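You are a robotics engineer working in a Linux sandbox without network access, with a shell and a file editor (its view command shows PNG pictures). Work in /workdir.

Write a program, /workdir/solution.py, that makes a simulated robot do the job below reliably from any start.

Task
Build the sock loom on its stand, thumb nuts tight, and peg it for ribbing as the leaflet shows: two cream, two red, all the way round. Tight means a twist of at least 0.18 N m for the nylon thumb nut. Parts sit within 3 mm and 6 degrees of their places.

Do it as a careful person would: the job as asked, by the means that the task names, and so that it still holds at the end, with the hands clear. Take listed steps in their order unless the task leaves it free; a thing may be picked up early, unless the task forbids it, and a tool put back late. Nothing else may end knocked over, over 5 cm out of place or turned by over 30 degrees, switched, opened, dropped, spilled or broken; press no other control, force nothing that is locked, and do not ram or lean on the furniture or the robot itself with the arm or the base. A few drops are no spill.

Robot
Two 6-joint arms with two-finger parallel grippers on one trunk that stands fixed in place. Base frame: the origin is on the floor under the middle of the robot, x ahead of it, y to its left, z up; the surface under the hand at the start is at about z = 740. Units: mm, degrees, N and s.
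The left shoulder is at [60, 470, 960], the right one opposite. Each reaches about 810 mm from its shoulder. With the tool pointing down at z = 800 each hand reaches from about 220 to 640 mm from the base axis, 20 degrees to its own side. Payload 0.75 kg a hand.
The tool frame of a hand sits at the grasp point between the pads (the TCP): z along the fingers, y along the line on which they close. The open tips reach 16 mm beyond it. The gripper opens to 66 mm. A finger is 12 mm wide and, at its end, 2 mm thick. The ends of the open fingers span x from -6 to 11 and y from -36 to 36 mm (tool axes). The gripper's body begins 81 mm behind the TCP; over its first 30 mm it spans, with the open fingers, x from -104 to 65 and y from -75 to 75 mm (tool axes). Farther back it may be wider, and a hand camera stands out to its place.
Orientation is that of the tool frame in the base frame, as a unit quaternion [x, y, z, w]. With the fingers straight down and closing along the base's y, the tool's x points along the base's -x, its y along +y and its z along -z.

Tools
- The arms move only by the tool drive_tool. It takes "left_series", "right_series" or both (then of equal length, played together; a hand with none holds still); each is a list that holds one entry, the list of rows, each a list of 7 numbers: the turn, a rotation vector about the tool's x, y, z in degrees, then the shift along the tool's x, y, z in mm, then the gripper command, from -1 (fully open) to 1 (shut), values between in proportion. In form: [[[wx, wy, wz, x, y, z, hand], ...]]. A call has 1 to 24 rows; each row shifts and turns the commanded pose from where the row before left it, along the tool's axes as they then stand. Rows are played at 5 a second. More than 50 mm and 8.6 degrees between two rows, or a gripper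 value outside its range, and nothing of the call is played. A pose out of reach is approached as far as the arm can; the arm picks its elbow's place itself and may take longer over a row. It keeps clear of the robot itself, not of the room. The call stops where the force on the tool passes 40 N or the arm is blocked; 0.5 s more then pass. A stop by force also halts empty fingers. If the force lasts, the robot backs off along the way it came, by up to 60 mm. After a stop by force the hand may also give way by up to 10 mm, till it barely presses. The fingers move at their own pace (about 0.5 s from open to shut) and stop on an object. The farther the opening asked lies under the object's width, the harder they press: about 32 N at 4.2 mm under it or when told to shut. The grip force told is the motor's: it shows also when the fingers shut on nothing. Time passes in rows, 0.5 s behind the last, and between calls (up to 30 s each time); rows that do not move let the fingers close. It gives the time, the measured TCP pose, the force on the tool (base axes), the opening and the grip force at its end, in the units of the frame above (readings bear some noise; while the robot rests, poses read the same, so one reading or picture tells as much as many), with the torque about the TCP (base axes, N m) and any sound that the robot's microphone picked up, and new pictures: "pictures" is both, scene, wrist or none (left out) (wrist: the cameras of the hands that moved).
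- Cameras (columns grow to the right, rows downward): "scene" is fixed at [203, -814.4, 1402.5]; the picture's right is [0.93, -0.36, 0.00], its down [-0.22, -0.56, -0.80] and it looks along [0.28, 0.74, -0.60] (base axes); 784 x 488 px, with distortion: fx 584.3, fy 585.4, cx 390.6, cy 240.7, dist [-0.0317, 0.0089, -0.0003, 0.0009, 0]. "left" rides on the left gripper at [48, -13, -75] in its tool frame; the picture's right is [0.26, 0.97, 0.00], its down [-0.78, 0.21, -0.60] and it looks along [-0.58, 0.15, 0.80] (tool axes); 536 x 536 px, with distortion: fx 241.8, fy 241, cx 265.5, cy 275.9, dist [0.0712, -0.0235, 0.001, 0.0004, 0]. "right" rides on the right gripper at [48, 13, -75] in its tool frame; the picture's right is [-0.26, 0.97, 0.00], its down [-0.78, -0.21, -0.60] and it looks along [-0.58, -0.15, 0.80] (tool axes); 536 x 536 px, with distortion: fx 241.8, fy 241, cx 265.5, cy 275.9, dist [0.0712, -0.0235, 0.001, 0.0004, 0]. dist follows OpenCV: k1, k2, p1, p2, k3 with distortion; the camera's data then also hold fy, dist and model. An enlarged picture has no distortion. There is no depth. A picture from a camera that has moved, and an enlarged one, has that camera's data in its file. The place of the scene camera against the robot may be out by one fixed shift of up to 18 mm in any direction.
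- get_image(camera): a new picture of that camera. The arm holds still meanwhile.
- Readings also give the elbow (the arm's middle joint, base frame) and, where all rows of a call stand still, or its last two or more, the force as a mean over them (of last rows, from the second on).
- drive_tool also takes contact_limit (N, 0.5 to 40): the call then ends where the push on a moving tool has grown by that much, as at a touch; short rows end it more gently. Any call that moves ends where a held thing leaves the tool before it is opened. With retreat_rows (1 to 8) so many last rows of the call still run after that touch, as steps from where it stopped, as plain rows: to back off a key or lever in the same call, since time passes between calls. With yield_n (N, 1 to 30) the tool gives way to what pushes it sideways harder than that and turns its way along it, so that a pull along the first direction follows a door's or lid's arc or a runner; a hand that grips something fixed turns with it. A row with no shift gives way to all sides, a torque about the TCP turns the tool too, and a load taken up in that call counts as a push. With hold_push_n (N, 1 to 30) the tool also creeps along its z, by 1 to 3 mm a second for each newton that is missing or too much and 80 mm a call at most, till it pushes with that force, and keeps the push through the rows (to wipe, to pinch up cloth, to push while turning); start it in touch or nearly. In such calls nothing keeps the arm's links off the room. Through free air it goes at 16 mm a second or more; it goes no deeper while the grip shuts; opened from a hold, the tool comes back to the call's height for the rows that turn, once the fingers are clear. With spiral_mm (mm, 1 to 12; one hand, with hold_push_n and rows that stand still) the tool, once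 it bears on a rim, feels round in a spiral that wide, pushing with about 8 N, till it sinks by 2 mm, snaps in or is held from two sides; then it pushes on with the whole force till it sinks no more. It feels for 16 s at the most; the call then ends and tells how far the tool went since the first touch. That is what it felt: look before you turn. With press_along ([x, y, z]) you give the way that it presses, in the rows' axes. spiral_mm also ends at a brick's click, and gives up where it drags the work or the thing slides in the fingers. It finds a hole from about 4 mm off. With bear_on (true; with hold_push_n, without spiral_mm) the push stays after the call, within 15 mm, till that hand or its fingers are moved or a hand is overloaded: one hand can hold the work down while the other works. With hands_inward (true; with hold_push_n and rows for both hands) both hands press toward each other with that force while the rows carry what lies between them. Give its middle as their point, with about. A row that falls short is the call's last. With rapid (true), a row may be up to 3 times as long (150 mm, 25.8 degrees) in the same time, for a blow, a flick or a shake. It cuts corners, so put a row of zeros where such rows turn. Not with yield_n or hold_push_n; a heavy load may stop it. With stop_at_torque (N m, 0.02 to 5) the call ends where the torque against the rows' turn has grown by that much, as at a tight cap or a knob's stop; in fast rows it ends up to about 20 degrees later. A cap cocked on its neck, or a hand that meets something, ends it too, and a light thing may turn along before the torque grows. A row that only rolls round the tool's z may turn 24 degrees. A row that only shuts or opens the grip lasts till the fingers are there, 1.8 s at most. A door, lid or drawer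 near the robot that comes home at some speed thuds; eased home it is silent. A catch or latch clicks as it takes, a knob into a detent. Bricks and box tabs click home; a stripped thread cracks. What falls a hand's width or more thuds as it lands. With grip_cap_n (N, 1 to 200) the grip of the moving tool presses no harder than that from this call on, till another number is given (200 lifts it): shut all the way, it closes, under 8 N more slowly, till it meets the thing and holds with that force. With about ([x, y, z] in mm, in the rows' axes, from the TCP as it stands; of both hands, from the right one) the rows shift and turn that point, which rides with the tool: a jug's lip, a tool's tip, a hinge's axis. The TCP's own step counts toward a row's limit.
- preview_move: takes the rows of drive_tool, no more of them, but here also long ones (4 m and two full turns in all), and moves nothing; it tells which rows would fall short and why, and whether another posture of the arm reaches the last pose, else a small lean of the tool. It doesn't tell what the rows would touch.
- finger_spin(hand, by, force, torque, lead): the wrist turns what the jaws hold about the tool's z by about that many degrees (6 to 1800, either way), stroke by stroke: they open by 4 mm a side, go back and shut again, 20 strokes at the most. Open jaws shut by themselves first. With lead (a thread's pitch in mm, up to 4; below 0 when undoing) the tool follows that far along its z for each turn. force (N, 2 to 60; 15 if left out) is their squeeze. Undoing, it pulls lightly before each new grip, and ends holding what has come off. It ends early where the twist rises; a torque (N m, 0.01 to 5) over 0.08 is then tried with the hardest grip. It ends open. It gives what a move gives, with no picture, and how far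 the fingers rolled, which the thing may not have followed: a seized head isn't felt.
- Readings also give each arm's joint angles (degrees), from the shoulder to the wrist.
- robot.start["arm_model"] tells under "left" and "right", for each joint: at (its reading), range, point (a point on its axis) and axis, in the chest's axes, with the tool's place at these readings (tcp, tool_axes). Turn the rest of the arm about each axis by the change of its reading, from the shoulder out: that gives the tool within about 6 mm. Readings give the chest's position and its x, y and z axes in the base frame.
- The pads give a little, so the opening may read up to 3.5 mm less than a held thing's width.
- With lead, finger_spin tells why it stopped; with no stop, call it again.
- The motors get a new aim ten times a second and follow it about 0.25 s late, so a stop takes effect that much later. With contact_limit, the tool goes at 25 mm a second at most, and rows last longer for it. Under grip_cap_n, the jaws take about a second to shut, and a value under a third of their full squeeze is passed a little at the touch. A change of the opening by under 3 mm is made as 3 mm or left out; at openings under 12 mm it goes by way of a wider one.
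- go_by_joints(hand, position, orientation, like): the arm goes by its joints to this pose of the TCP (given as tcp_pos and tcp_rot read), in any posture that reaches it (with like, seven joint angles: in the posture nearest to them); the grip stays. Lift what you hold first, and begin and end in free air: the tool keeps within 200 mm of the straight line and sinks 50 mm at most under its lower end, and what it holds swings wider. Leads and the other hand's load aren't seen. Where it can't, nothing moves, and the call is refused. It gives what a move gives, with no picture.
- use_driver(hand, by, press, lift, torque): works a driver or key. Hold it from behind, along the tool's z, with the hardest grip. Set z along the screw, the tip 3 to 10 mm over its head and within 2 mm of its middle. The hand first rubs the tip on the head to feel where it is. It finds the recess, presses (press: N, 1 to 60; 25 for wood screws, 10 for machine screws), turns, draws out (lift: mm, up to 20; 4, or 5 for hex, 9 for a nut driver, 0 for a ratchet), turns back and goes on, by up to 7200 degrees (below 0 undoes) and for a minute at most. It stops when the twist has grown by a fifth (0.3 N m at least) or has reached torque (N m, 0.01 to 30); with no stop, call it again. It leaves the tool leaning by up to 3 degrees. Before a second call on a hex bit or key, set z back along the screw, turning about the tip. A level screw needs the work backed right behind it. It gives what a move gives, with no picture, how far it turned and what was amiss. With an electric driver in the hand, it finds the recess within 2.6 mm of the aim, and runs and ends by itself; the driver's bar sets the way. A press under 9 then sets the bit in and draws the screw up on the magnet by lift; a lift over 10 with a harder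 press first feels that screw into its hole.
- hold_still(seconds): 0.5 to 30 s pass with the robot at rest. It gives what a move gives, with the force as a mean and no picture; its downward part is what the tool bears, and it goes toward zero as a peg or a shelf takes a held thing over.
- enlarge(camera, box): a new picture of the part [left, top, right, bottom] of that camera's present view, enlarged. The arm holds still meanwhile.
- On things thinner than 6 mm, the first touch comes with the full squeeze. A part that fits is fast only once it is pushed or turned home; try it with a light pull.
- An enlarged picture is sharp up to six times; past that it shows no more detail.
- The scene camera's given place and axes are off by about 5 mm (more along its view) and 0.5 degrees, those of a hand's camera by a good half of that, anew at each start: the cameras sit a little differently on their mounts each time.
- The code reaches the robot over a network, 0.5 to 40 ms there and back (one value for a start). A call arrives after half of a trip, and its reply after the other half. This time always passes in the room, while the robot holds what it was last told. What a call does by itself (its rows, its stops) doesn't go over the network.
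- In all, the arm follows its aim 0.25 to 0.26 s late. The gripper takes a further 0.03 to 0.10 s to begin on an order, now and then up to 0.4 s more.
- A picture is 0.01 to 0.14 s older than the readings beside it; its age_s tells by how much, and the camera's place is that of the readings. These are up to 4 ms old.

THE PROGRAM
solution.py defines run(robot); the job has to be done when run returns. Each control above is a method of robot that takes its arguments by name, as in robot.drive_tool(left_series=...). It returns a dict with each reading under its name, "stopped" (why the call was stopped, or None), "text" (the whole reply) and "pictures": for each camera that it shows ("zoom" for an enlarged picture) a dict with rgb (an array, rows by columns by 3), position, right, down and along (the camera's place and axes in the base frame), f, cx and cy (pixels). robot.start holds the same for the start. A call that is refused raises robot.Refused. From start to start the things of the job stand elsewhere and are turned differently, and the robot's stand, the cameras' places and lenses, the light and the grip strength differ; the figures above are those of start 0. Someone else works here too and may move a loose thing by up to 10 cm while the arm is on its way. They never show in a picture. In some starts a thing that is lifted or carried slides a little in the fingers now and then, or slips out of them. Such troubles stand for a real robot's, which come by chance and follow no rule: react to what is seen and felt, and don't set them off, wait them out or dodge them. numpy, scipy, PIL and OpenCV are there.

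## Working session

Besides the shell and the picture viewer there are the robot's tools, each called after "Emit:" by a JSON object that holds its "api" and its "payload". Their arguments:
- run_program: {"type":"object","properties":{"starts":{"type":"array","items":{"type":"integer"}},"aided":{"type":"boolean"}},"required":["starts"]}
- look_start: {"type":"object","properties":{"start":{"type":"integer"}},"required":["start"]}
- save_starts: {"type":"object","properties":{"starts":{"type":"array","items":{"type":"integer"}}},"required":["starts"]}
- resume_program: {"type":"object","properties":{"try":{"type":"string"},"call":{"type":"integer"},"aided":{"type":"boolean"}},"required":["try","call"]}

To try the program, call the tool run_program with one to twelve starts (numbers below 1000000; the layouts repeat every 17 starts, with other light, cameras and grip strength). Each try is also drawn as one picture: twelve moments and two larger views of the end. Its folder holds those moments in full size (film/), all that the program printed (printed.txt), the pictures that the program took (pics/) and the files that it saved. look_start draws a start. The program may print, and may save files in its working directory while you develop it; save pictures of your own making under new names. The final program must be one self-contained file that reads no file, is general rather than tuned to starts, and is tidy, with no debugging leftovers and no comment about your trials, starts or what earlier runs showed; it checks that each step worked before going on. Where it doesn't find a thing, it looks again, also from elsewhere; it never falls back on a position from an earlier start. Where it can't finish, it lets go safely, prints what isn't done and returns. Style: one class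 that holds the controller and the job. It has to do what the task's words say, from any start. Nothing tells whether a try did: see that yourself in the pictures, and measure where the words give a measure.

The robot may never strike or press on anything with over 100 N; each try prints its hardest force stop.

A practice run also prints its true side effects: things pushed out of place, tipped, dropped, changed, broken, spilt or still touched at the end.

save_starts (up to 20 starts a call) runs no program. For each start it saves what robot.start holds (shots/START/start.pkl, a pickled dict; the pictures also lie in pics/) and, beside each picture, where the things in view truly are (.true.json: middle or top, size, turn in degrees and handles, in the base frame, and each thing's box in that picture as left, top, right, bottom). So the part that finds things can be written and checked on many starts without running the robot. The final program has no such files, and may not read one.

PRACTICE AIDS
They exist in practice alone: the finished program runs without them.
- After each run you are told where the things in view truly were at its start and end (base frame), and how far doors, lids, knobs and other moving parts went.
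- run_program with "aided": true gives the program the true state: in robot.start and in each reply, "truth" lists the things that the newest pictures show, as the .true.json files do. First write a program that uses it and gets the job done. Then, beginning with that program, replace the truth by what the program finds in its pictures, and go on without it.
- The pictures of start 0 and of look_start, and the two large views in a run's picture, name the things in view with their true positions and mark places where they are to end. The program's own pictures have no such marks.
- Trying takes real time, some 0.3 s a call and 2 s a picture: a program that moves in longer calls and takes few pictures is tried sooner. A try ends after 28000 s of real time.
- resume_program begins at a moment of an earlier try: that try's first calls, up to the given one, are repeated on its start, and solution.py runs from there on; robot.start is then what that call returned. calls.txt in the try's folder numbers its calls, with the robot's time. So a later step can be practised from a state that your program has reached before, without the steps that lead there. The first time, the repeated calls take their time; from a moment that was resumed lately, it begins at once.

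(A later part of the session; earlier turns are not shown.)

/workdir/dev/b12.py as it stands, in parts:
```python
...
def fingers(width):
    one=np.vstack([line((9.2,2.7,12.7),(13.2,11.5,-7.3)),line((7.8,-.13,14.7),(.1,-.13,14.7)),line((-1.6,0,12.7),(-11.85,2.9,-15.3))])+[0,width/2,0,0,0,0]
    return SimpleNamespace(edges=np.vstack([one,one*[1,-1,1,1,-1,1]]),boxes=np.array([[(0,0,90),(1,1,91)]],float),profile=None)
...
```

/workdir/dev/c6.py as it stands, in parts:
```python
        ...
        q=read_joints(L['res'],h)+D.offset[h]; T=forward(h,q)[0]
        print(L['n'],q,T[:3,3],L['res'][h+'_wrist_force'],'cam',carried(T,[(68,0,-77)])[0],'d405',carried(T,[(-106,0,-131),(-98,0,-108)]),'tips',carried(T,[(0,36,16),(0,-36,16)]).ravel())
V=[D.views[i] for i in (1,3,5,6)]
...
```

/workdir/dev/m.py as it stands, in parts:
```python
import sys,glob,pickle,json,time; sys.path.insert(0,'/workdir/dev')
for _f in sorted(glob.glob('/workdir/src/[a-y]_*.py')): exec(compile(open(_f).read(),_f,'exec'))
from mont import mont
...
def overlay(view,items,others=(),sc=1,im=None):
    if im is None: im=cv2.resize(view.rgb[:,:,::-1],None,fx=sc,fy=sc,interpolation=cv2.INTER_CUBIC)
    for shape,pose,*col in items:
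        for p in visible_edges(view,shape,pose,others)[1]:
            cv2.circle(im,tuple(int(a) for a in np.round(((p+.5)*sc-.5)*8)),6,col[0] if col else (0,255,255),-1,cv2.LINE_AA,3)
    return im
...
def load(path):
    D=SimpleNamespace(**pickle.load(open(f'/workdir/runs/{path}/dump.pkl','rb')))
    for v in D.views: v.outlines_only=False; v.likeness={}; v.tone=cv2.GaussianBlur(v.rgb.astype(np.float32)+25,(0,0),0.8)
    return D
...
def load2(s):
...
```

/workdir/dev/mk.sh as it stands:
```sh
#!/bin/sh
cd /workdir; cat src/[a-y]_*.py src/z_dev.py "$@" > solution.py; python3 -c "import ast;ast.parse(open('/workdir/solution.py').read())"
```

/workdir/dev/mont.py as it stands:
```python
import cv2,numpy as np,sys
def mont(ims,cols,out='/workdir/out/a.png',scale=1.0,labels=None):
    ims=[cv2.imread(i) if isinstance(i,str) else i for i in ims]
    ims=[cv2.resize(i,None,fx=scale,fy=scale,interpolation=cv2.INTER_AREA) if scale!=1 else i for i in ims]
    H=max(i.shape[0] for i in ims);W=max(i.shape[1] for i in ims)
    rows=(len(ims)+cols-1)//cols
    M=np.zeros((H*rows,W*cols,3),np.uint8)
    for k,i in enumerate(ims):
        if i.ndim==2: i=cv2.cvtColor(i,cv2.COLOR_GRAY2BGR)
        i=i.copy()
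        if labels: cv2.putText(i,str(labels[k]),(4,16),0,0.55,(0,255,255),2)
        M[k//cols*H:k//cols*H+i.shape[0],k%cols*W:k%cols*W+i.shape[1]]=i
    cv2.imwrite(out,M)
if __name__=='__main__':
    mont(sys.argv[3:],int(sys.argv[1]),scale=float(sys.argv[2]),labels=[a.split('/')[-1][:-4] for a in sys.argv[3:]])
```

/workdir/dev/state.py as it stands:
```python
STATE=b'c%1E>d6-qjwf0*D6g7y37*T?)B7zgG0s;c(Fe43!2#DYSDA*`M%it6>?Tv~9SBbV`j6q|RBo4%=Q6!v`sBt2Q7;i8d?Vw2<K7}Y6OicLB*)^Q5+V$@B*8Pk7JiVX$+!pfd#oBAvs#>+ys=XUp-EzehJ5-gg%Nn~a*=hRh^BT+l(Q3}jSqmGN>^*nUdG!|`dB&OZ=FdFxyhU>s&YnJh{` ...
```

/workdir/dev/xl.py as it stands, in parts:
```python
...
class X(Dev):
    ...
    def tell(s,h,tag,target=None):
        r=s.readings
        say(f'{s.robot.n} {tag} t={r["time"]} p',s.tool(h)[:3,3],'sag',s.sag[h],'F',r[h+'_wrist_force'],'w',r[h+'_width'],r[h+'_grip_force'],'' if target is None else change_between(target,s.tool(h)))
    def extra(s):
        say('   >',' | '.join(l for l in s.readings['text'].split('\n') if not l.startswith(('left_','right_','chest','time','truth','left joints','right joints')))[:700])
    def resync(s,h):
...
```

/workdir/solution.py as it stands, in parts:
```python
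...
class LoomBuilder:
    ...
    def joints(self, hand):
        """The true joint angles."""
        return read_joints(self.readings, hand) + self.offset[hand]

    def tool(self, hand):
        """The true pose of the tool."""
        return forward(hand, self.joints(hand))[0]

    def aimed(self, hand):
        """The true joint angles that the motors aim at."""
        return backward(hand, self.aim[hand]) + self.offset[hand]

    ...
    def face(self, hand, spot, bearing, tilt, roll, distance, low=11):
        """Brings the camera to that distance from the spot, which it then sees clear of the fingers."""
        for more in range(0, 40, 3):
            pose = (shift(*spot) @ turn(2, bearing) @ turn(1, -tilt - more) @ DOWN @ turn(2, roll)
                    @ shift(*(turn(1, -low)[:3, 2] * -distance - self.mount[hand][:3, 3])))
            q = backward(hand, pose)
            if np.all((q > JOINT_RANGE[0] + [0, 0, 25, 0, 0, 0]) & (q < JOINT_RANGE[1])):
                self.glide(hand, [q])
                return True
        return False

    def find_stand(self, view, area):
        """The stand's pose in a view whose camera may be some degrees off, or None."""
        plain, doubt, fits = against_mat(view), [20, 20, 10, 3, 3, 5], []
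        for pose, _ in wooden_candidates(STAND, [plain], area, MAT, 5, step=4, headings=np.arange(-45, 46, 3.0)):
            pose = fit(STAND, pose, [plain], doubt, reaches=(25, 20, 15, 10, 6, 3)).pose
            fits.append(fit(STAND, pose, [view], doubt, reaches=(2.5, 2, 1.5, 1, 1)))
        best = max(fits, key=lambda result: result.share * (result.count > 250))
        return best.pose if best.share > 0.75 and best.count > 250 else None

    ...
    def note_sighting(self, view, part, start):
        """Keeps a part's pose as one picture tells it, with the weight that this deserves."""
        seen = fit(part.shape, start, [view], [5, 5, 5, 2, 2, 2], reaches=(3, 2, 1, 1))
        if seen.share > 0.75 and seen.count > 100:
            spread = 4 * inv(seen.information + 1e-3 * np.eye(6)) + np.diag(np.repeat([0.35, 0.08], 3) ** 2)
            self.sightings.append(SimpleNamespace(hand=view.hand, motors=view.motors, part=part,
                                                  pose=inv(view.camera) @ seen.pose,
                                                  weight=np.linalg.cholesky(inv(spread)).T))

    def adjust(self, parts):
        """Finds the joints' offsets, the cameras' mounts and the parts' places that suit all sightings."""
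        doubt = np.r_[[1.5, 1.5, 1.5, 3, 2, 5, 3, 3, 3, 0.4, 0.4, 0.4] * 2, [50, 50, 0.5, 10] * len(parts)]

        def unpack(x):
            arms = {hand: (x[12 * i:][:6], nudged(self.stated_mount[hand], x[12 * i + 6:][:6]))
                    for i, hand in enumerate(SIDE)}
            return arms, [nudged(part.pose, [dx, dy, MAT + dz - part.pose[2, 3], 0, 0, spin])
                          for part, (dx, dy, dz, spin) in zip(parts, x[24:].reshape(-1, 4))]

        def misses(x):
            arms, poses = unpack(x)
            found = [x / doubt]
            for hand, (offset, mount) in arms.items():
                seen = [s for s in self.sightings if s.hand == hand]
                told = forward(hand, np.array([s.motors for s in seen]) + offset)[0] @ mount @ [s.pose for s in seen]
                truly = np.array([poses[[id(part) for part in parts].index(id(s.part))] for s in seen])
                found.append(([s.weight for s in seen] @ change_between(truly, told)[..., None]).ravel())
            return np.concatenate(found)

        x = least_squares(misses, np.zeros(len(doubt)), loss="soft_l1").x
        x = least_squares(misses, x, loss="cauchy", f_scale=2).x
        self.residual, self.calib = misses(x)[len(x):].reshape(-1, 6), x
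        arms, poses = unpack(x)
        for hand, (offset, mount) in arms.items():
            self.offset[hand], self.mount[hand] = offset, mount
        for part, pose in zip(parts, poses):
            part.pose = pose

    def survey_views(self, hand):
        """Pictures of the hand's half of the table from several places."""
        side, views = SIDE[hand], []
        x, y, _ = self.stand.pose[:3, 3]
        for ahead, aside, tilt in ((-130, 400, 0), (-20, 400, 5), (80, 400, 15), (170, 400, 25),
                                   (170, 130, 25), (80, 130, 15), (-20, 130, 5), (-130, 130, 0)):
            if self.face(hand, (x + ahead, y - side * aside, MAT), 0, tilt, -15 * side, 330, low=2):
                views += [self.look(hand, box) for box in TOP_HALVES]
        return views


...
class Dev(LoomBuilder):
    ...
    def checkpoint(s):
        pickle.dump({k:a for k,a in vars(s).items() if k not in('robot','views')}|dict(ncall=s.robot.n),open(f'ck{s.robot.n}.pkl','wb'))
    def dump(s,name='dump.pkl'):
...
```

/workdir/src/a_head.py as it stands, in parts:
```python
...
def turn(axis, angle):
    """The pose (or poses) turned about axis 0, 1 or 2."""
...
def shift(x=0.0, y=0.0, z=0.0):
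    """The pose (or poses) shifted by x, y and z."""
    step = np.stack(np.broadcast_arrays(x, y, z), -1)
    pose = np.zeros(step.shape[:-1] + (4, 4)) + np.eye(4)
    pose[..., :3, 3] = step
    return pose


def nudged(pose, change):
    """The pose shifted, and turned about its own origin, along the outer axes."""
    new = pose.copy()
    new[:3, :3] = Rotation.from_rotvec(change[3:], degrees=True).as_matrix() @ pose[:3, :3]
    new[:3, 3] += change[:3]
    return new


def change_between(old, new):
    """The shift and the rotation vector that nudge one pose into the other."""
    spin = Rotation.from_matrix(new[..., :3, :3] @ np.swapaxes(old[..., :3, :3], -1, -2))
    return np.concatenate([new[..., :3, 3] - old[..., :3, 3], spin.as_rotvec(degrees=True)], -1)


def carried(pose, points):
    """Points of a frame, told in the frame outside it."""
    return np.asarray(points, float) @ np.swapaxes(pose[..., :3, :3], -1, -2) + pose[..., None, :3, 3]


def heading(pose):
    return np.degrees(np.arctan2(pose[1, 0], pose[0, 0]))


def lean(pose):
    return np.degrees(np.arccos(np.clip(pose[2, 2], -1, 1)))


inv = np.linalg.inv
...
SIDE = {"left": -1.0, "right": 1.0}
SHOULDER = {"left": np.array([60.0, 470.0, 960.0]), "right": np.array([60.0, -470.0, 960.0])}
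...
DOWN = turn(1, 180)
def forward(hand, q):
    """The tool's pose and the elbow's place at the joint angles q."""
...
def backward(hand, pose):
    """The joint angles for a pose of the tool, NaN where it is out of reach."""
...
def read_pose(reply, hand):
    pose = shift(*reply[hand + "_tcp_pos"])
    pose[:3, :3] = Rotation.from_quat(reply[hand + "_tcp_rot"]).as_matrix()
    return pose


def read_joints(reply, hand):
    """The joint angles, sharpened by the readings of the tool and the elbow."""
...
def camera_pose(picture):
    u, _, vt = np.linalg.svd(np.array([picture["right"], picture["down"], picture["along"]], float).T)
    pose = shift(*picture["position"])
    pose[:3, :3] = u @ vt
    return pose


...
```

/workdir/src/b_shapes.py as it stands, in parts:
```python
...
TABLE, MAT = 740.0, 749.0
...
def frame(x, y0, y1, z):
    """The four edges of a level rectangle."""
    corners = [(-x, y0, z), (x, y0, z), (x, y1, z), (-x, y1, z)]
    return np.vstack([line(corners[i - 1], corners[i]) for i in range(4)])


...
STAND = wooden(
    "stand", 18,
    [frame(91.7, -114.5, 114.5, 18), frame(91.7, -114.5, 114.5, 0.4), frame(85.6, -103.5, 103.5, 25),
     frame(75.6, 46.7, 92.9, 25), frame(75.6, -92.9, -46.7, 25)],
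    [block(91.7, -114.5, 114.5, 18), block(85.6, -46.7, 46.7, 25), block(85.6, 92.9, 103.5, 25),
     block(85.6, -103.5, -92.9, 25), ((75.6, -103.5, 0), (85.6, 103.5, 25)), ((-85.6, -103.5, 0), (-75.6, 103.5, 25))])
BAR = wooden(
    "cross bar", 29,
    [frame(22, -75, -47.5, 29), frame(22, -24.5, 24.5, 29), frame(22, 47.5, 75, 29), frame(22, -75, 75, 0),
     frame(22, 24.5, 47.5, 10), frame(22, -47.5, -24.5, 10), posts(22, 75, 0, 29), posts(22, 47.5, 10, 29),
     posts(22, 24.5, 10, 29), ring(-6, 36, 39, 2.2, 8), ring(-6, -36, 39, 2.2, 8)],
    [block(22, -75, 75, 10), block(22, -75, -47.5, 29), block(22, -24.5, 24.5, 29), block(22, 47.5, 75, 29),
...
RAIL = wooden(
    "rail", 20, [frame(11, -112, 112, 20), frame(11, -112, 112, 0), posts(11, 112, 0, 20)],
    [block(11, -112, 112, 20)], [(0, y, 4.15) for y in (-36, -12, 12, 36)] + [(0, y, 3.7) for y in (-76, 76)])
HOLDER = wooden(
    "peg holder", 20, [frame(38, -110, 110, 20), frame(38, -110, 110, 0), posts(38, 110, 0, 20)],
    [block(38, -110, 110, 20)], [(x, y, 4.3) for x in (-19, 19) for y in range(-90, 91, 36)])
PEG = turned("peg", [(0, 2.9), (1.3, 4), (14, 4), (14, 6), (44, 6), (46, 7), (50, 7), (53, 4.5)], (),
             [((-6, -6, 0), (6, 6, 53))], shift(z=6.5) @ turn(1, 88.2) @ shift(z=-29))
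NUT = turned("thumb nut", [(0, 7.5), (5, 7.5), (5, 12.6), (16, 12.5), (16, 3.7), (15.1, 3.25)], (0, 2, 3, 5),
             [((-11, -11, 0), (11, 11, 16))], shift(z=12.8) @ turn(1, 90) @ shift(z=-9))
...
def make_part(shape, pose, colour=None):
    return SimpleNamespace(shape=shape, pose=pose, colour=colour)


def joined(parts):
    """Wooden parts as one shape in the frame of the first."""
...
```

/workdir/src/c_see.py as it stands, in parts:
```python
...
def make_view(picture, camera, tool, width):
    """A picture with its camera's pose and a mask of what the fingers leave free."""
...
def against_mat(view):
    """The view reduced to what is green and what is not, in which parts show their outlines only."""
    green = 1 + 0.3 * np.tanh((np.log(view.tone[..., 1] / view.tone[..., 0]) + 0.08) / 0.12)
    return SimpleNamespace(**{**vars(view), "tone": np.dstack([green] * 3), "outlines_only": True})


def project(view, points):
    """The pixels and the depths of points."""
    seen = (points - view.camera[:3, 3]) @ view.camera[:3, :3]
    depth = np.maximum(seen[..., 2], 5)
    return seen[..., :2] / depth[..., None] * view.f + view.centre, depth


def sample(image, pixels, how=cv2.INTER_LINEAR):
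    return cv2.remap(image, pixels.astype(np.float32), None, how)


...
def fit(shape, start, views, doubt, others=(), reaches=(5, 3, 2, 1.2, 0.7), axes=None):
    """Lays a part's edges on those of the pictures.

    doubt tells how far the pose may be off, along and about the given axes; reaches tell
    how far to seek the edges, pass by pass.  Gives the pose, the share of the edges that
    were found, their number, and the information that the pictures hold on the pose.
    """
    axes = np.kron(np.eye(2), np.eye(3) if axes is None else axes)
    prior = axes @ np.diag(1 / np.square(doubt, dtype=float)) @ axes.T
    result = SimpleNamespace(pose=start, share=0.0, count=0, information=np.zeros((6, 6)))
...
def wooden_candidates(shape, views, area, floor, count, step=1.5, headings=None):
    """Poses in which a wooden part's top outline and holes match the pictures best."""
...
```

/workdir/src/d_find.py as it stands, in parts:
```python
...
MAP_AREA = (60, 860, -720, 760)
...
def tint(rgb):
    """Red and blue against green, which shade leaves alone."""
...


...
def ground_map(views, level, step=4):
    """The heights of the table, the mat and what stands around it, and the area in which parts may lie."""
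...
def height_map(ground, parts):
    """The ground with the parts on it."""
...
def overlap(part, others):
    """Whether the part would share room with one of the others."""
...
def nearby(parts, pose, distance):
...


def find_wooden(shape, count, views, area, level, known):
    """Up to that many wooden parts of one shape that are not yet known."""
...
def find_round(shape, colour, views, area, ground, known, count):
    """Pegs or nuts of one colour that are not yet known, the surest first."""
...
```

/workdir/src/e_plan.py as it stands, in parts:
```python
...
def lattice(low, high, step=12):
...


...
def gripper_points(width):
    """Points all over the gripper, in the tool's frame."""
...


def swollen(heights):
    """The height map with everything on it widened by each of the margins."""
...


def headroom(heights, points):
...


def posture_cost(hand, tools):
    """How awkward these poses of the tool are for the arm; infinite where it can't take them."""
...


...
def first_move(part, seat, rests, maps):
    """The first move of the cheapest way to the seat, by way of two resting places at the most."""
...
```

```bash
cd /workdir; cat > src/k_class.py <<'E'

# ---------------------------------------------------------------- the robot and the job

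OPEN = 66.0
SAG = np.array([0, -1.3, -0.5, 0, 0, 0])
FRICTION = np.array([0.28, 0.75, 0.35, 0.1, 0.1, 0.15])
WHOLE_VIEW, TOP_HALVES = (70, 0, 466, 396), ((0, 0, 290, 290), (246, 0, 536, 290))
CALIBRATION_LOOKS = ((0, 20, 0, 340), (0, 20, 70, 290), (50, 30, 0, 280), (0, 40, 0, 320),
                     (-50, 30, 0, 280), (0, 20, -70, 290), (0, 15, 0, 190))


class Trouble(Exception):
    """A step did not work."""


def make_seat(shape, place, hosts=(), colour=None):
    """A part's place in the loom, in the stand's frame; once filled it stands for that part."""
    return SimpleNamespace(shape=shape, place=place, hosts=hosts, colour=colour, pose=None, filled=False, tight=False)


def leaflet_steps():
    """The seats of each step: bars, rails, nuts, cream pegs, red pegs."""
    bars = {y: make_seat(BAR, shift(0, 70 * y, 18) @ turn(2, -90 * y)) for y in (1, -1)}
    rails = {x: make_seat(RAIL, shift(36 * x, 0, 28), list(bars.values())) for x in (1, -1)}
    nuts = [make_seat(NUT, shift(36 * x, 76 * y, 48), [bars[y]]) for x in rails for y in bars]
    pegs = [[make_seat(PEG, shift(36 * x, along * y, 34), [rails[x]], colour) for x in rails for along in (12, 36)]
            + [make_seat(PEG, shift(12 * x, -58 * y, 33), [bars[-y]], colour) for x in rails]
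            for colour, y in (("cream", 1), ("red", -1))]
    return [list(bars.values()), list(rails.values()), nuts, *pegs]


class LoomBuilder:
    def __init__(self, robot):
        self.robot = robot
        self.readings = robot.start
        self.aim = {hand: read_pose(robot.start, hand) for hand in SIDE}
        self.stated_mount = {hand: inv(self.aim[hand]) @ camera_pose(robot.start["pictures"][hand]) for hand in SIDE}
        self.lens = {hand: [robot.start["pictures"][hand][key] for key in ("f", "cx", "cy")] for hand in SIDE}
        self.mount = dict(self.stated_mount)
        self.offset = {hand: np.zeros(6) for hand in SIDE}
        self.sag = {hand: SAG for hand in SIDE}
        self.opening = {hand: OPEN for hand in SIDE}
        self.mat_tint = {hand: np.zeros(2, np.float32) for hand in SIDE}
        self.adrift, self.parked = set(), set()
        self.stand, self.holder, self.held = make_part(STAND, None), None, None
        self.steps = leaflet_steps()
        self.loose, self.sightings = [], []
        self.ground = np.full((MAP_AREA[3] - MAP_AREA[2], MAP_AREA[1] - MAP_AREA[0]), MAT, np.float32)
        self.area = None

    # ------------------------------------------------------------ what is where

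    def seats(self):
        return [seat for step in self.steps for seat in step]

    def loom(self):
        """The stand and the parts that are in place on it."""
        return [self.stand] + [seat for seat in self.seats() if seat.filled]

    def things(self, but=()):
        """All parts that are known to lie on the table."""
        return [part for part in self.loom() + [self.holder] + self.loose
                if part is not None and part.pose is not None and not any(part is other for other in but)]

    def place_loom(self, pose):
        """Takes the stand, and all that is on it, to be at this pose, and lays out the seats that are still empty."""
        moved = pose @ inv(self.stand.pose)
        for part in self.loom():
            part.pose = moved @ part.pose
        for seat in self.seats():
            if not seat.filled:
                play = [(host.pose - pose @ host.place)[:3, 3] for host in seat.hosts] or [np.zeros(3)]
                seat.pose = shift(*np.mean(play, 0)[:2]) @ pose @ seat.place

    # ------------------------------------------------------------ moving

    def joints(self, hand):
        """The true joint angles."""
        return read_joints(self.readings, hand) + self.offset[hand]

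    def tool(self, hand):
        """The true pose of the tool."""
        return forward(hand, self.joints(hand))[0]

    def aimed(self, hand):
        """The true joint angles that the motors aim at."""
        return backward(hand, self.aim[hand]) + self.offset[hand]

    def play(self, hand, path, **options):
        """Aims the motors at the joint angles of the path, a row for each step."""
        rows, last, stops = [], self.aim[hand], np.array([self.aimed(hand), *path]) - self.offset[hand]
        if not np.isfinite(stops).all():
            raise Trouble("a pose is out of reach")
        for a, b in zip(stops, stops[1:]):
            step = change_between(last, forward(hand, b)[0])
            count = 1 + int(max(np.linalg.norm(step[:3]) / 46, np.linalg.norm(step[3:]) / 8))
            for pose in forward(hand, np.linspace(a, b, count + 1)[1:])[0]:
                step = change_between(np.eye(4), inv(last) @ pose)
                rows.append(([*step[3:].tolist(), *step[:3].tolist(), 1 - self.opening[hand] / 33], pose))
                last = pose
        self.parked.discard(hand)
        for first in range(0, len(rows), 24):
            batch = rows[first:first + 24]
            self.readings = self.robot.drive_tool(**{hand + "_series": [[row for row, _ in batch]]}, **options)
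            self.aim[hand] = batch[-1][1]
            if self.readings["stopped"]:
                self.aim[hand] = read_pose(self.readings, hand)
                self.adrift.add(hand)
                raise Trouble(f"the {hand} arm stopped: {self.readings['stopped']}")

    def follow(self, hand, path, learn=0.7):
        """Takes the joints along the path, allowing for their sag and friction, and learns the sag anew."""
        way, aims = np.zeros(6), []
        for before, q in zip([self.joints(hand), *path], path):
            way = np.where(abs(q - before) > 0.1 / len(path), np.sign(q - before), way)
            aims.append(q + self.sag[hand] + FRICTION * way)
        self.play(hand, aims)
        sag = self.sag[hand] + learn * np.array([1, 1, 1, 0.5, 0.5, 0.5]) * (path[-1] - self.joints(hand))
        self.sag[hand] = np.clip(sag, SAG - 2, SAG + 2)

    def slide(self, hand, pose, pace=8.0, learn=0.7):
        """Moves the tool straight to the pose, at up to pace mm a row."""
        start = self.tool(hand)
        change = change_between(start, pose)
        count = int(np.ceil(max(np.linalg.norm(change[:3]) / pace, np.linalg.norm(change[3:]) / 5))) + 1
        stride = np.minimum(np.arange(count)[::-1] + 1, 2)
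        self.follow(hand, backward(hand, np.array([nudged(start, change * done)
                                                   for done in np.cumsum(stride) / stride.sum()])), learn)

    def travel(self, hand, goal):
        """Moves by the joints to those angles, high enough to clear everything, with the other arm out of the way."""
        if hand in self.adrift:
            self.sag[hand], self.aim[hand] = SAG, forward(hand, self.joints(hand) + SAG - self.offset[hand])[0]
            self.readings = self.robot.go_by_joints(hand=hand, position=self.aim[hand][:3, 3].tolist(),
                                                    orientation=Rotation.from_matrix(self.aim[hand][:3, :3]).as_quat().tolist())
            self.adrift.remove(hand)
        start, points = self.joints(hand), gripper_points(self.readings[hand + "_width"])
        if self.held:
            points = np.vstack([points, carried(self.held.pose, lattice(*self.held.shape.boxes[0]))])
        heights = cv2.dilate(height_map(self.ground, self.things()), np.ones((25, 25)))
        for lift in range(0, 31, 2):
            ends = np.array([start, goal]) - [0, lift, 0, 0, 0, 0]
            if headroom(heights, carried(forward(hand, np.linspace(*ends, 40))[0], points)).min() > 15:
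                break
        else:
            raise Trouble("there is no free way")
        fine = np.vstack([np.linspace(a, b, 20, endpoint=False) for a, b in zip([start, *ends], [*ends, goal])] + [goal])
        poses = forward(hand, fine)[0]
        steps = change_between(poses[:-1], poses[1:])
        pace = np.repeat([20, 32 if self.held else 42, 20], 20)
        done = np.r_[0, np.cumsum(np.maximum(np.linalg.norm(steps[:, :3], axis=1) / pace,
                                             np.linalg.norm(steps[:, 3:], axis=1) / 7) + 1e-9)]
        count = int(np.ceil(done[-1])) + 1
        stride = np.minimum(np.minimum(np.arange(count), np.arange(count)[::-1]) + 1, 2)
        marks = np.cumsum(stride) / stride.sum() * done[-1]
        self.follow(hand, np.transpose([np.interp(marks, done, joint) for joint in fine.T]))

    def park(self, hand):
        if hand not in self.parked:
            side = SIDE[hand]
            self.travel(hand, backward(hand, shift(330, -470 * side, 1010) @ turn(2, 10 * side) @ DOWN))
            self.parked.add(hand)

    def reach(self, hand, pose):
        """Brings the tool to the pose, after parking the other arm."""
        self.park("left" if hand == "right" else "right")
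        self.travel(hand, backward(hand, pose))

    def set_opening(self, hand, opening):
        if opening != self.opening[hand]:
            self.opening[hand] = opening
            self.play(hand, [self.aimed(hand)])

    def rise(self, hand, height=HOVER):
        """Lifts the tool straight up, as far as the arm reaches."""
        for lift in np.linspace(height, 0, 7):
            pose = shift(z=lift) @ self.tool(hand)
            if backward(hand, pose)[2] > 16:
                return self.slide(hand, pose, 10, 0.3)

    # ------------------------------------------------------------ looking

    def look(self, hand, box):
        picture = self.robot.enlarge(camera=hand, box=[int(edge) for edge in box])["pictures"]["zoom"]
        tool = self.tool(hand)
        view = make_view(picture, tool @ self.mount[hand], tool, self.readings[hand + "_width"])
        view.hand, view.motors, view.mat_tint = hand, read_joints(self.readings, hand), self.mat_tint[hand]
        return view

    def look_at(self, hand, parts, margin):
        """A view of the parts and that many mm around them."""
        f, *centre = self.lens[hand]
        points = np.vstack([carried(part.pose, lattice(*(part.shape.boxes[0] + [[-margin, -margin, 0], [margin, margin, 0]]), 300))
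                            for part in parts])
        pixels = project(SimpleNamespace(camera=self.tool(hand) @ self.mount[hand], f=f, centre=centre), points)[0]
        low, high = np.clip([pixels.min(0) - 8, pixels.max(0) + 8], 0, 536)
        size = max(*(high - low), 120)
        corner = np.clip((low + high - size) / 2, 0, 536 - size)
        return self.look(hand, [*corner, *(corner + size)])

    def face(self, hand, spot, bearing, tilt, roll, distance, low=11):
        """Brings the camera to that distance from the spot, which it then sees clear of the fingers."""
        for more in range(0, 40, 3):
            pose = (shift(*spot) @ turn(2, bearing) @ turn(1, -tilt - more) @ DOWN @ turn(2, roll)
                    @ shift(*(turn(1, -low)[:3, 2] * -distance - self.mount[hand][:3, 3])))
            if np.isfinite(posture_cost(hand, pose)):
                self.reach(hand, pose)
                return True
        return False

    def find_stand(self, view, area):
        """The stand's pose in a view whose camera may be some degrees off, or None."""
        plain, doubt, fits = against_mat(view), [20, 20, 10, 3, 3, 5], []
        for pose, _ in wooden_candidates(STAND, [plain], area, MAT, 5, step=4, headings=np.arange(-45, 46, 3.0)):
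            pose = fit(STAND, pose, [plain], doubt, reaches=(25, 20, 15, 10, 6, 3)).pose
            fits.append(fit(STAND, pose, [view], doubt, reaches=(2.5, 2, 1.5, 1, 1)))
        best = max(fits, key=lambda result: result.share * (result.count > 250))
        return best.pose if best.share > 0.75 and best.count > 250 else None

    def calibrate(self):
        """Finds the stand and, from views of it, the errors of the joints and the cameras, and the mat's tint."""
        for hand, side in SIDE.items():
            for x, y in ((435, 20), (500, 20), (370, 20), (435, 150), (435, -110)) * 2:
                self.face(hand, (x, y, MAT), 0, 5, -15 * side, 400)
                place = self.find_stand(self.look(hand, (0, 0, 536, 536)), (200, 700, -300, 340))
                if place is not None:
                    break
            else:
                raise Trouble("the stand is not to be seen")
            x, y, _ = place[:3, 3]
            self.stand.pose = shift(x, y, MAT) @ turn(2, heading(place))
            outward, tints = np.degrees(np.arctan2(y - SHOULDER[hand][1], x - SHOULDER[hand][0])), []
            for swing, tilt, roll, distance in CALIBRATION_LOOKS:
                if self.face(hand, (x, y, MAT + 20), outward + swing, tilt, roll, distance):
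                    view = self.look(hand, WHOLE_VIEW)
                    pose = self.find_stand(view, (x - 200, x + 200, y - 220, y + 220))
                    if pose is not None:
                        self.note_sighting(view, self.stand, pose)
                        around = project(view, carried(pose, frame(112, -130, 130, 0)[:, :3]))[0][None]
                        tints.append(sample(tint(view.rgb), around)[sample(view.free, around, cv2.INTER_NEAREST) > 0])
            if len(tints) < 3:
                raise Trouble("the stand is seen too seldom")
            self.mat_tint[hand] = np.median(np.vstack(tints), axis=0)
        self.adjust([self.stand])

    def note_sighting(self, view, part, start):
        """Keeps a part's pose as one picture tells it, with the weight that this deserves."""
        seen = fit(part.shape, start, [view], [5, 5, 5, 2, 2, 2], self.things(but=[part]), (3, 2, 1, 1))
        if seen.share > 0.75 and seen.count > 100:
            spread = 4 * inv(seen.information + 1e-3 * np.eye(6)) + np.diag(np.repeat([0.35, 0.08], 3) ** 2)
            self.sightings.append(SimpleNamespace(hand=view.hand, motors=view.motors, part=part,
                                                  pose=inv(view.camera) @ seen.pose,
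                                                  weight=np.linalg.cholesky(inv(spread)).T))

    def adjust(self, parts):
        """Finds the joints' offsets, the cameras' mounts and the parts' places that suit all sightings."""
        doubt = np.r_[[1.5, 1.5, 1.5, 3, 2, 5, 3, 3, 3, 0.4, 0.4, 0.4] * 2, [50, 50, 0.5, 10] * len(parts)]

        def unpack(x):
            arms = {hand: (x[12 * i:][:6], nudged(self.stated_mount[hand], x[12 * i + 6:][:6]))
                    for i, hand in enumerate(SIDE)}
            return arms, [shift(dx, dy, MAT + dz) @ shift(*part.pose[:2, 3]) @ turn(2, heading(part.pose) + spin)
                          for part, (dx, dy, dz, spin) in zip(parts, x[24:].reshape(-1, 4))]

        def misses(x):
            arms, poses = unpack(x)
            found = [x / doubt]
            for hand, (offset, mount) in arms.items():
                seen = [s for s in self.sightings if s.hand == hand]
                told = forward(hand, np.array([s.motors for s in seen]) + offset)[0] @ mount @ [s.pose for s in seen]
                truly = np.array([poses[[id(part) for part in parts].index(id(s.part))] for s in seen])
                found.append(([s.weight for s in seen] @ change_between(truly, told)[..., None]).ravel())
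            return np.concatenate(found)

        x = least_squares(misses, np.zeros(len(doubt)), loss="soft_l1").x
        arms, poses = unpack(least_squares(misses, x, loss="cauchy", f_scale=2).x)
        for hand, (offset, mount) in arms.items():
            self.offset[hand], self.mount[hand] = offset, mount
        for part, pose in zip(parts, poses):
            part.pose = pose

    def survey_views(self, hand):
        """Pictures of the hand's half of the table from several places."""
        side, views = SIDE[hand], []
        x, y, _ = self.stand.pose[:3, 3]
        for ahead, aside, tilt in ((-130, 400, 0), (-20, 400, 5), (80, 400, 15), (170, 400, 25),
                                   (170, 130, 25), (80, 130, 15), (-20, 130, 5), (-130, 130, 0)):
            if self.face(hand, (x + ahead, y - side * aside, MAT), 0, tilt, -15 * side, 330, low=2):
                views += [self.look(hand, box) for box in TOP_HALVES]
        return views

    def measure_loom(self, view, hosts, hiding):
        """Brings the loom's pose, and that of the hosts in it, up to date."""
        wood = [part for part in self.loom() if part.shape.profile is None]
        others = hiding + self.things(but=wood)
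        seen = locate(make_part(joined(wood), self.stand.pose), [view], others, (5, 5, 4, 0.7, 0.7, 2))
        if seen.share < 0.6 or seen.count < 60:
            raise Trouble("the loom is not where it was")
        self.place_loom(seen.pose)
        for host in hosts:
            seen = fit(host.shape, host.pose, [view], (0.5, 0.5, 0.15, 0.1, 0.1, 0.3), hiding + self.things(but=[host]), (1.5, 1, 0.7))
            if seen.share > 0.6 and seen.count > 40:
                host.pose = seen.pose
        self.place_loom(self.stand.pose)

    def measure_held(self, hand, view):
        """Brings the held part's pose in the tool's frame up to date; gives the part as it is in the room."""
        tool = self.tool(hand)
        swing = 2 if self.held.shape.profile is None else 6
        starts = [tool @ shift(3.5, 0, 9) @ turn(1, angle) @ shift(x - 3.5, 0, z - 9) @ self.held.pose
                  for angle in (0, 2 * swing, -2 * swing) for x, z in ((0, 0), (0, 5), (4, 0), (-4, 0))]
        seen = best_fit(self.held.shape, starts, [view], (3, 0.7, 3, 1.5, swing, 1.5), (), tool[:3, :3])
        if seen.share < 0.55 or seen.count < 15:
            raise Trouble(f"the {self.held.shape.name} is not as it should be in the fingers")
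        self.held.pose = inv(tool) @ seen.pose
        return make_part(self.held.shape, seen.pose)

    # ------------------------------------------------------------ taking and leaving

    def take(self, part, move):
        """Finds the part again from close by, grips it and lifts it."""
        hand, shape = move.hand, part.shape
        self.reach(hand, shift(z=HOVER) @ part.pose @ move.take)
        self.set_opening(hand, OPEN)
        for _ in range(2):
            seen = locate(part, [self.look_at(hand, [part], 20)], self.things(but=[part]), (4, 4, 2.5, 0.7, 0.7, 5))
            if seen.share > 0.6:
                break
            self.slide(hand, self.tool(hand) @ shift(15, 0, -10))
        else:
            raise Trouble(f"the {shape.name} is not where it was")
        part.pose = seen.pose
        goal = part.pose @ move.take
        self.opening[hand] = shape.opening
        self.slide(hand, shift(z=40) @ goal)
        self.slide(hand, shift(z=22) @ goal)
        self.settle(hand, goal)
        self.set_opening(hand, 0)
        self.loose = [other for other in self.loose if other is not part]
        if not shape.width - 6 < self.readings[hand + "_width"] < shape.width + 1.5:
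            raise Trouble(f"the fingers missed the {shape.name}")
        self.held = make_part(shape, inv(move.leave), part.colour)
        self.rise(hand)

    def settle(self, hand, pose, within=1.5):
        """Slides to the pose, and again while the tool is still off it."""
        for _ in range(3):
            self.slide(hand, pose, 6)
            if np.linalg.norm(self.tool(hand)[:3, 3] - pose[:3, 3]) < within:
                break

    def over_seat(self, hand, seat, height):
        """The tool's pose that holds the part that high over the seat."""
        return shift(z=height) @ seat.pose @ inv(self.held.pose)

    def height_over(self, hand, seat):
        return (self.tool(hand) @ self.held.pose)[2, 3] - seat.pose[2, 3]

    def sight(self, hand, seat):
        """Measures the held part and its seat in one picture."""
        held = make_part(seat.shape, self.tool(hand) @ self.held.pose)
        view = self.look_at(hand, [held, seat], 30)
        self.measure_loom(view, seat.hosts, [self.measure_held(hand, view)])
E
cat >> src/d_find.py <<'E'


def best_fit(shape, starts, views, doubt, others, axes=None):
    """The best of the fits from several starting poses; a good one ends the search."""
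    fits = []
    for start in starts:
        fits.append(fit(shape, start, views, doubt, others, (4, 2.5, 1.5, 1, 0.7), axes))
        if fits[-1].share > 0.85:
            break
    return max(fits, key=lambda result: result.share)


def locate(part, views, others, doubt):
    """Finds a resting part again, up to some mm from where it was."""
    starts = [shift(x, y) @ part.pose for x, y in ((0, 0), (5, 0), (-5, 0), (0, 5), (0, -5), (6, 6), (-6, 6), (6, -6), (-6, -6))]
    if part.shape.profile is not None and lean(part.pose) < 30:
        doubt = (*doubt[:5], 0.01)
    return best_fit(part.shape, starts, views, doubt, nearby(others, part.pose, 250))
E
cat > src/z_dev.py <<'E'


import pickle, time, base64, zlib, traceback
np.set_printoptions(precision=2,suppress=True,linewidth=170)
class Spy:
    def __init__(s,robot,n=0): s._r=robot; s.start=robot.start; s.Refused=robot.Refused; s.log=[]; s.n=n
    def __getattr__(s,name):
        f=getattr(s._r,name)
        def g(**k):
            r=f(**k); s.n+=1
            s.log.append(dict(n=s.n,name=name,args=k,res={a:b for a,b in r.items() if a!='pictures'})); return r
        return g
LOG=open('log.txt','w')
def say(*a): print(*a,file=LOG,flush=True)
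SHAPES={s.name:s for s in (STAND,BAR,RAIL,HOLDER,PEG,NUT)}
import io
class Pk(pickle.Pickler):
    def persistent_id(s,o): return o.name if any(o is v for v in SHAPES.values()) else None
class Un(pickle.Unpickler):
    def persistent_load(s,n): return SHAPES[n]
def pdump(o):
    f=io.BytesIO(); Pk(f).dump(o); return f.getvalue()
def pload(b): return Un(io.BytesIO(b)).load()
FITS=[]
_best_fit=best_fit
def best_fit(shape,starts,views,doubt,others,axes=None):
    r=_best_fit(shape,starts,views,doubt,others,axes); ch=change_between(starts[0],r.pose)
    if axes is not None: ch=np.r_[ch[:3]@axes,ch[3:]@axes]
    say(f'    fit {"held " if axes is not None else ""}{shape.name} v{views[0].n} {r.share:.2f}/{r.count}',ch)
    FITS.append((views[0].n,shape,starts[0],r.pose,[make_part(o.shape,o.pose) for o in others],doubt,axes)); return r
class Dev(LoomBuilder):
    def __init__(s,robot,state=None,n=0):
        if state is None: super().__init__(Spy(robot))
        else:
            st=pload(zlib.decompress(base64.b85decode(state))); vars(s).update(st)
            s.robot=Spy(robot,st.get('ncall',n)); s.readings=robot.start
        s.views=[]; s.trace=[]
    def look(s,hand,box):
        v=super().look(hand,box); v.truth=s.robot.log[-1]['res'].get('truth'); v.n=s.robot.n
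        s.views.append(SimpleNamespace(**{k:a for k,a in vars(v).items() if k not in('tone','likeness','rgb','free')},
            png=cv2.imencode('.png',v.rgb)[1],freepng=cv2.imencode('.png',v.free)[1])); return v
    def play(s,hand,path,**o):
        try: super().play(hand,path,**o)
        except Trouble as e: say('STOP',s.robot.n,e); raise
        r=s.readings; s.trace.append((s.robot.n,hand,s.aimed(hand),s.joints(hand),r[hand+'_wrist_force'],r[hand+'_torque'],s.sag[hand]))
    def slide(s,h,pose,*a,**k):
        super().slide(h,pose,*a,**k); s.tell(h,'slide',pose)
    def tell(s,h,tag,target=None):
        r=s.readings
        say(f'{s.robot.n} {tag} t={r["time"]:.0f} z={s.tool(h)[2,3]:.1f} F',np.round(r[h+'_wrist_force']),'w',r[h+'_width'],'' if target is None else np.round(change_between(target,s.tool(h)),1))
    def extra(s):
        say('   >',' | '.join(l for l in s.readings['text'].split('\n') if not l.startswith(('left_','right_','chest','time','truth','left joints','right joints')))[:700])
    def state(s): return {k:a for k,a in vars(s).items() if k not in('robot','views','trace','readings')}|dict(ncall=s.robot.n)
    def checkpoint(s):
        open(f'ck{s.robot.n}.pkl','wb').write(zlib.compress(pdump(s.state()))); say('CHECKPOINT',s.robot.n)
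    def dump(s,name='dump.pkl'):
        open(name,'wb').write(zlib.compress(pdump(s.state()|dict(log=s.robot.log,views=s.views,trace=s.trace,fits=FITS,readings={k:v for k,v in s.readings.items() if k!='pictures'})),1))
E
cat > dev/st.py <<'E'
import sys,base64
print('STATE=%r'%base64.b85encode(open(sys.argv[1],'rb').read()))
E
cat >> dev/m.py <<'E'
import io,zlib
SHAPES={s.name:s for s in (STAND,BAR,RAIL,HOLDER,PEG,NUT)}
class Pk(pickle.Pickler):
    def persistent_id(s,o): return o.name if any(o is v for v in SHAPES.values()) else None
class Un(pickle.Unpickler):
    def persistent_load(s,n): return SHAPES[n]
def wake(v):
    v=SimpleNamespace(**vars(v)); v.rgb=cv2.imdecode(v.png,-1); v.free=cv2.imdecode(v.freepng,-1); v.likeness={}
    v.tone=cv2.GaussianBlur(v.rgb.astype(np.float32)+25,(0,0),0.8); return v
def load3(path,name='dump.pkl'):
    D=SimpleNamespace(**Un(io.BytesIO(zlib.decompress(open(f'/workdir/runs/{path}/{name}','rb').read()))).load())
    D.view=lambda n: wake([v for v in D.views if v.n==n][0])
    return D
def showfits(D,ns,cols=3,scale=.6):
    ims=[]
    for n in ns:
        v=D.view(n); im=v.rgb[:,:,::-1].copy()
        for f in D.fits:
            if f[0]==n: overlay(v,[(f[1],f[3],(0,255,255) if f[6] is None else (255,128,0))],f[4],im=im)
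        ims.append(im)
    mont(ims,cols,scale=scale,labels=ns)
E
cat > dev/sf.py <<'E'
exec(open('/workdir/dev/m.py').read())
showfits(load3(sys.argv[1]),[int(a) for a in sys.argv[4:]],int(sys.argv[2]),float(sys.argv[3]))
E
cat > dev/d3.py <<'E'
# builds a state for resuming 009_startS after the survey
exec(open('/workdir/dev/m.py').read())
import base64
s=int(sys.argv[1]); D=load2(s); V=D.V; z=D.stand.pose[2,3]+.7
b=LoomBuilder(SimpleNamespace(start=pickle.load(open(f'/workdir/shots/{s}/start.pkl','rb'))))
b.aim,b.mount,b.offset=D.aim,D.mount,D.offset
b.mat_tint={h:[v.mat_tint for v in V if v.hand==h][0] for h in SIDE}
b.stand.pose=D.stand.pose; b.place_loom(D.stand.pose)
b.ground,b.area=ground_map(V,z); known=[b.stand]
for sh,n in ((HOLDER,1),(RAIL,2),(BAR,2)): known+=find_wooden(sh,n,V,b.area,z,known)
for sh,col,n in ((NUT,'white',4),(PEG,'red',6),(PEG,'cream',6)):
    acc=[]
    for p in find_round(sh,col,V,b.area,b.ground,known,n):
        if not overlap(p,acc+known) and p.marks[0]>.5 and p.marks[1]>.5: acc.append(p)
    known+=acc[:n]
b.holder,b.loose=known[1],known[2:]
for p in b.loose: print(p.shape.name,p.colour,p.pose[:3,3],round(lean(p.pose)),file=sys.stderr)
b.parked={'left','right'}; b.adrift={'left','right'}
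f=io.BytesIO(); Pk(f).dump({k:a for k,a in vars(b).items() if k not in('robot','readings')}|dict(ncall=len(D.log)))
print('STATE=%r'%base64.b85encode(zlib.compress(f.getvalue())))
E
python3 dev/d3.py 3 > dev/state.py; wc -c dev/state.py; tail -3 runs/009_start3/calls.txt
```

```text
35158 dev/state.py
84 90.3 s enlarge
85 90.3 s enlarge
86 92.7 s drive_toolrail None [ 574.33 -254.78  749.47] 1
rail None [ 490.18 -256.87  749.7 ] 1
cross bar None [342.92 226.46 750.64] 0
cross bar None [593.22 258.32 751.53] 1
thumb nut white [587.63 415.3  751.1 ] 1
thumb nut white [393.26 366.47 750.55] 0
thumb nut white [297.1  363.99 750.24] 0
thumb nut white [668.04 424.15 737.53] 1
peg red [ 606.56 -147.36  749.7 ] 1
peg red [ 524.   -400.29  749.33] 1
peg red [ 633.   -250.55  740.34] 0
peg red [ 432.82 -345.02  754.73] 0
peg red [ 366.8  -330.13  749.6 ] 0
peg red [ 392.42 -439.81  733.7 ] 1
peg cream [ 528.35 -367.11  749.85] 0
peg cream [ 472.23 -417.12  749.25] 1
peg cream [ 633.58 -295.89  740.6 ] 1
peg cream [ 381.35 -136.02  748.85] 0
peg cream [ 526.64 -272.83  750.21] 1
peg cream [ 575.78 -360.77  753.32] 88
```

```bash
cd /workdir; python3 - <<'E'
s=open('dev/m.py').read()
s=s.replace("for _f in sorted(glob.glob('/workdir/src/[a-y]_*.py')): exec(compile(open(_f).read(),_f,'exec'))",
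"open('/workdir/out/all.py','w').write(''.join(open(_f).read() for _f in sorted(glob.glob('/workdir/src/[a-y]_*.py')))); exec(compile(open('/workdir/out/all.py').read(),'/workdir/out/all.py','exec'))")
open('dev/m.py','w').write(s)
E
cat > src/l_job.py <<'E'

    def lower_into(self, hand, seat):
        """Lowers the held part past the seat's rim; where it lands on the rim, lifts it and aims anew."""
        entry = seat.shape.entry
        for attempt in range(10):
            self.slide(hand, self.over_seat(hand, seat, entry + 8))
            if attempt % 2 == 0:
                self.sight(hand, seat)
            self.settle(hand, self.over_seat(hand, seat, entry + 4), 1.0)
            self.slide(hand, self.over_seat(hand, seat, entry - 8), 3, learn=0)
            if self.height_over(hand, seat) < entry - 3.5:
                return
        raise Trouble(f"the {seat.shape.name} does not go in")

    def push_home(self, hand, seat):
        for beyond in (6, 14, 26):
            self.slide(hand, self.over_seat(hand, seat, -beyond), 5, learn=0)
            if self.height_over(hand, seat) < 1.2:
                break

    def let_go(self, hand):
        """Takes the push off the held part, opens the fingers a little and lifts them clear."""
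        shape, self.held = self.held.shape, None
        self.follow(hand, [self.joints(hand)], learn=0)
        self.set_opening(hand, shape.opening)
        self.rise(hand)

    def confirm(self, hand, seat):
        """Checks that the part sits in its seat."""
        self.set_opening(hand, OPEN)
        view = self.look_at(hand, [seat], 30)
        self.measure_loom(view, seat.hosts, [seat])
        seen = locate(seat, [view], self.things(), (2, 2, 3, 3, 3, 3))
        return seen

    def maps(self, but=()):
        return swollen(height_map(self.ground, self.things(but)))

    def rests(self, part):
        return []

    def choose(self, seat):
        """The loose part that is easiest to bring to the seat, and its first move."""
        options = [(part, first_move(part, seat, self.rests(part), self.maps(but=[part])))
                   for part in self.loose if part.shape is seat.shape and part.colour == seat.colour]
        return min(options, key=lambda option: option[1].cost)
E
sed -i 's/make_seat(NUT, shift(36 \* x, 76 \* y, 48), \[bars\[y\]\])/make_seat(NUT, shift(36 * x, 76 * y, 48), [bars[y]], "white")/' src/k_class.py
cat > dev/x3.py <<'E'
def bring(b,seat):
    part,m=b.choose(seat); h=m.hand
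    say('MOVE',part.shape.name,part.pose[:3,3],'->',seat.pose[:3,3],h,round(m.cost,1),'grip',m.take[:3,3],'tilt',round(180-lean(m.take)))
    b.take(part,m); b.reach(h,b.over_seat(h,seat,HOVER)); b.sight(h,seat); return h
def run(robot):
    b=Dev(robot,STATE)
    try:
        b.loose=[p for p in b.loose if lean(p.pose)<30]
        for seat in b.steps[0][::-1]+b.steps[1]:
            h=bring(b,seat); b.lower_into(h,seat); b.push_home(h,seat); say('height',b.height_over(h,seat)); b.let_go(h)
            r=b.confirm(h,seat); seat.pose=r.pose; seat.filled=True; b.place_loom(b.stand.pose); b.checkpoint()
        seat=b.steps[2][2]; h=bring(b,seat); b.checkpoint()
    except Exception: say(traceback.format_exc())
    finally: b.dump()
E
python3 dev/d3.py 3 2>/dev/null > dev/state.py; dev/mk.sh dev/state.py dev/x3.py
cat > dev/d4.py <<'E'
exec(open('/workdir/dev/m.py').read())
import base64
exec(open('/workdir/dev/state.py').read())
b=LoomBuilder.__new__(LoomBuilder); vars(b).update(Un(io.BytesIO(zlib.decompress(base64.b85decode(STATE)))).load())
b.loose=[p for p in b.loose if lean(p.pose)<30]
for seat in b.seats():
    t=time.time(); part,m=b.choose(seat)
    T=seat.pose@m.leave
    print(part.shape.name,part.pose[:3,3],'->',seat.pose[:3,3],m.hand,round(m.cost,1),'grip',m.take[:3,3],'tilt',round(180-lean(m.take)),backward(m.hand,T).round(),round(time.time()-t,1))
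    b.loose=[p for p in b.loose if p is not part]; seat.filled=True
E
python3 dev/d4.py
```

```text
cross bar [342.92 226.46 750.64] -> [433.98  90.22 766.1 ] left 9.2 grip [ 0.  -3.5 29. ] tilt 0 [  46.   47.   69.   -0.   65. -134.] 0.1
cross bar [593.22 258.32 751.53] -> [434.34 -49.78 766.1 ] left 17.0 grip [ 0.   22.84 23.89] tilt 45 [ 68.  60.  55. -51.  57. -86.] 0.0
rail [ 490.18 -256.87  749.7 ] -> [470.16  20.32 776.1 ] right 12.6 grip [-0.   -7.53 17.04] tilt 30 [ 43.  56.  55.  28.  50. 118.] 0.1
rail [ 574.33 -254.78  749.47] -> [398.16  20.13 776.1 ] right 11.5 grip [ 0.  19.5 20. ] tilt 0 [ 54.  59.  44.  -0.  77. 144.] 0.1
thumb nut [297.1  363.99 750.24] -> [469.96  96.31 796.1 ] left 8.4 grip [ 3.29 -1.2  19.5 ] tilt 0 [42. 51. 56. -0. 73.  2.] 0.3Traceback (most recent call last):
  File "/workdir/dev/d4.py", line 7, in <module>
    t=time.time(); part,m=b.choose(seat)
                          ~~~~~~~~^^^^^^
  File "/workdir/out/all.py", line 1122, in choose
    options = [(part, first_move(part, seat, self.rests(part), self.maps(but=[part])))
                      ~~~~~~~~~~^^^^^^^^^^^^^^^^^^^^^^^^^^^^^^^^^^^^^^^^^^^^^^^^^^^^^
  File "/workdir/out/all.py", line 709, in first_move
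    onward = (costs + there[0].ravel()).min(1) + MOVE_COST
              ~~~~~~^~~~~~~~~~~~~~~~~~
ValueError: operands could not be broadcast together with shapes (0,) (22,) 
```

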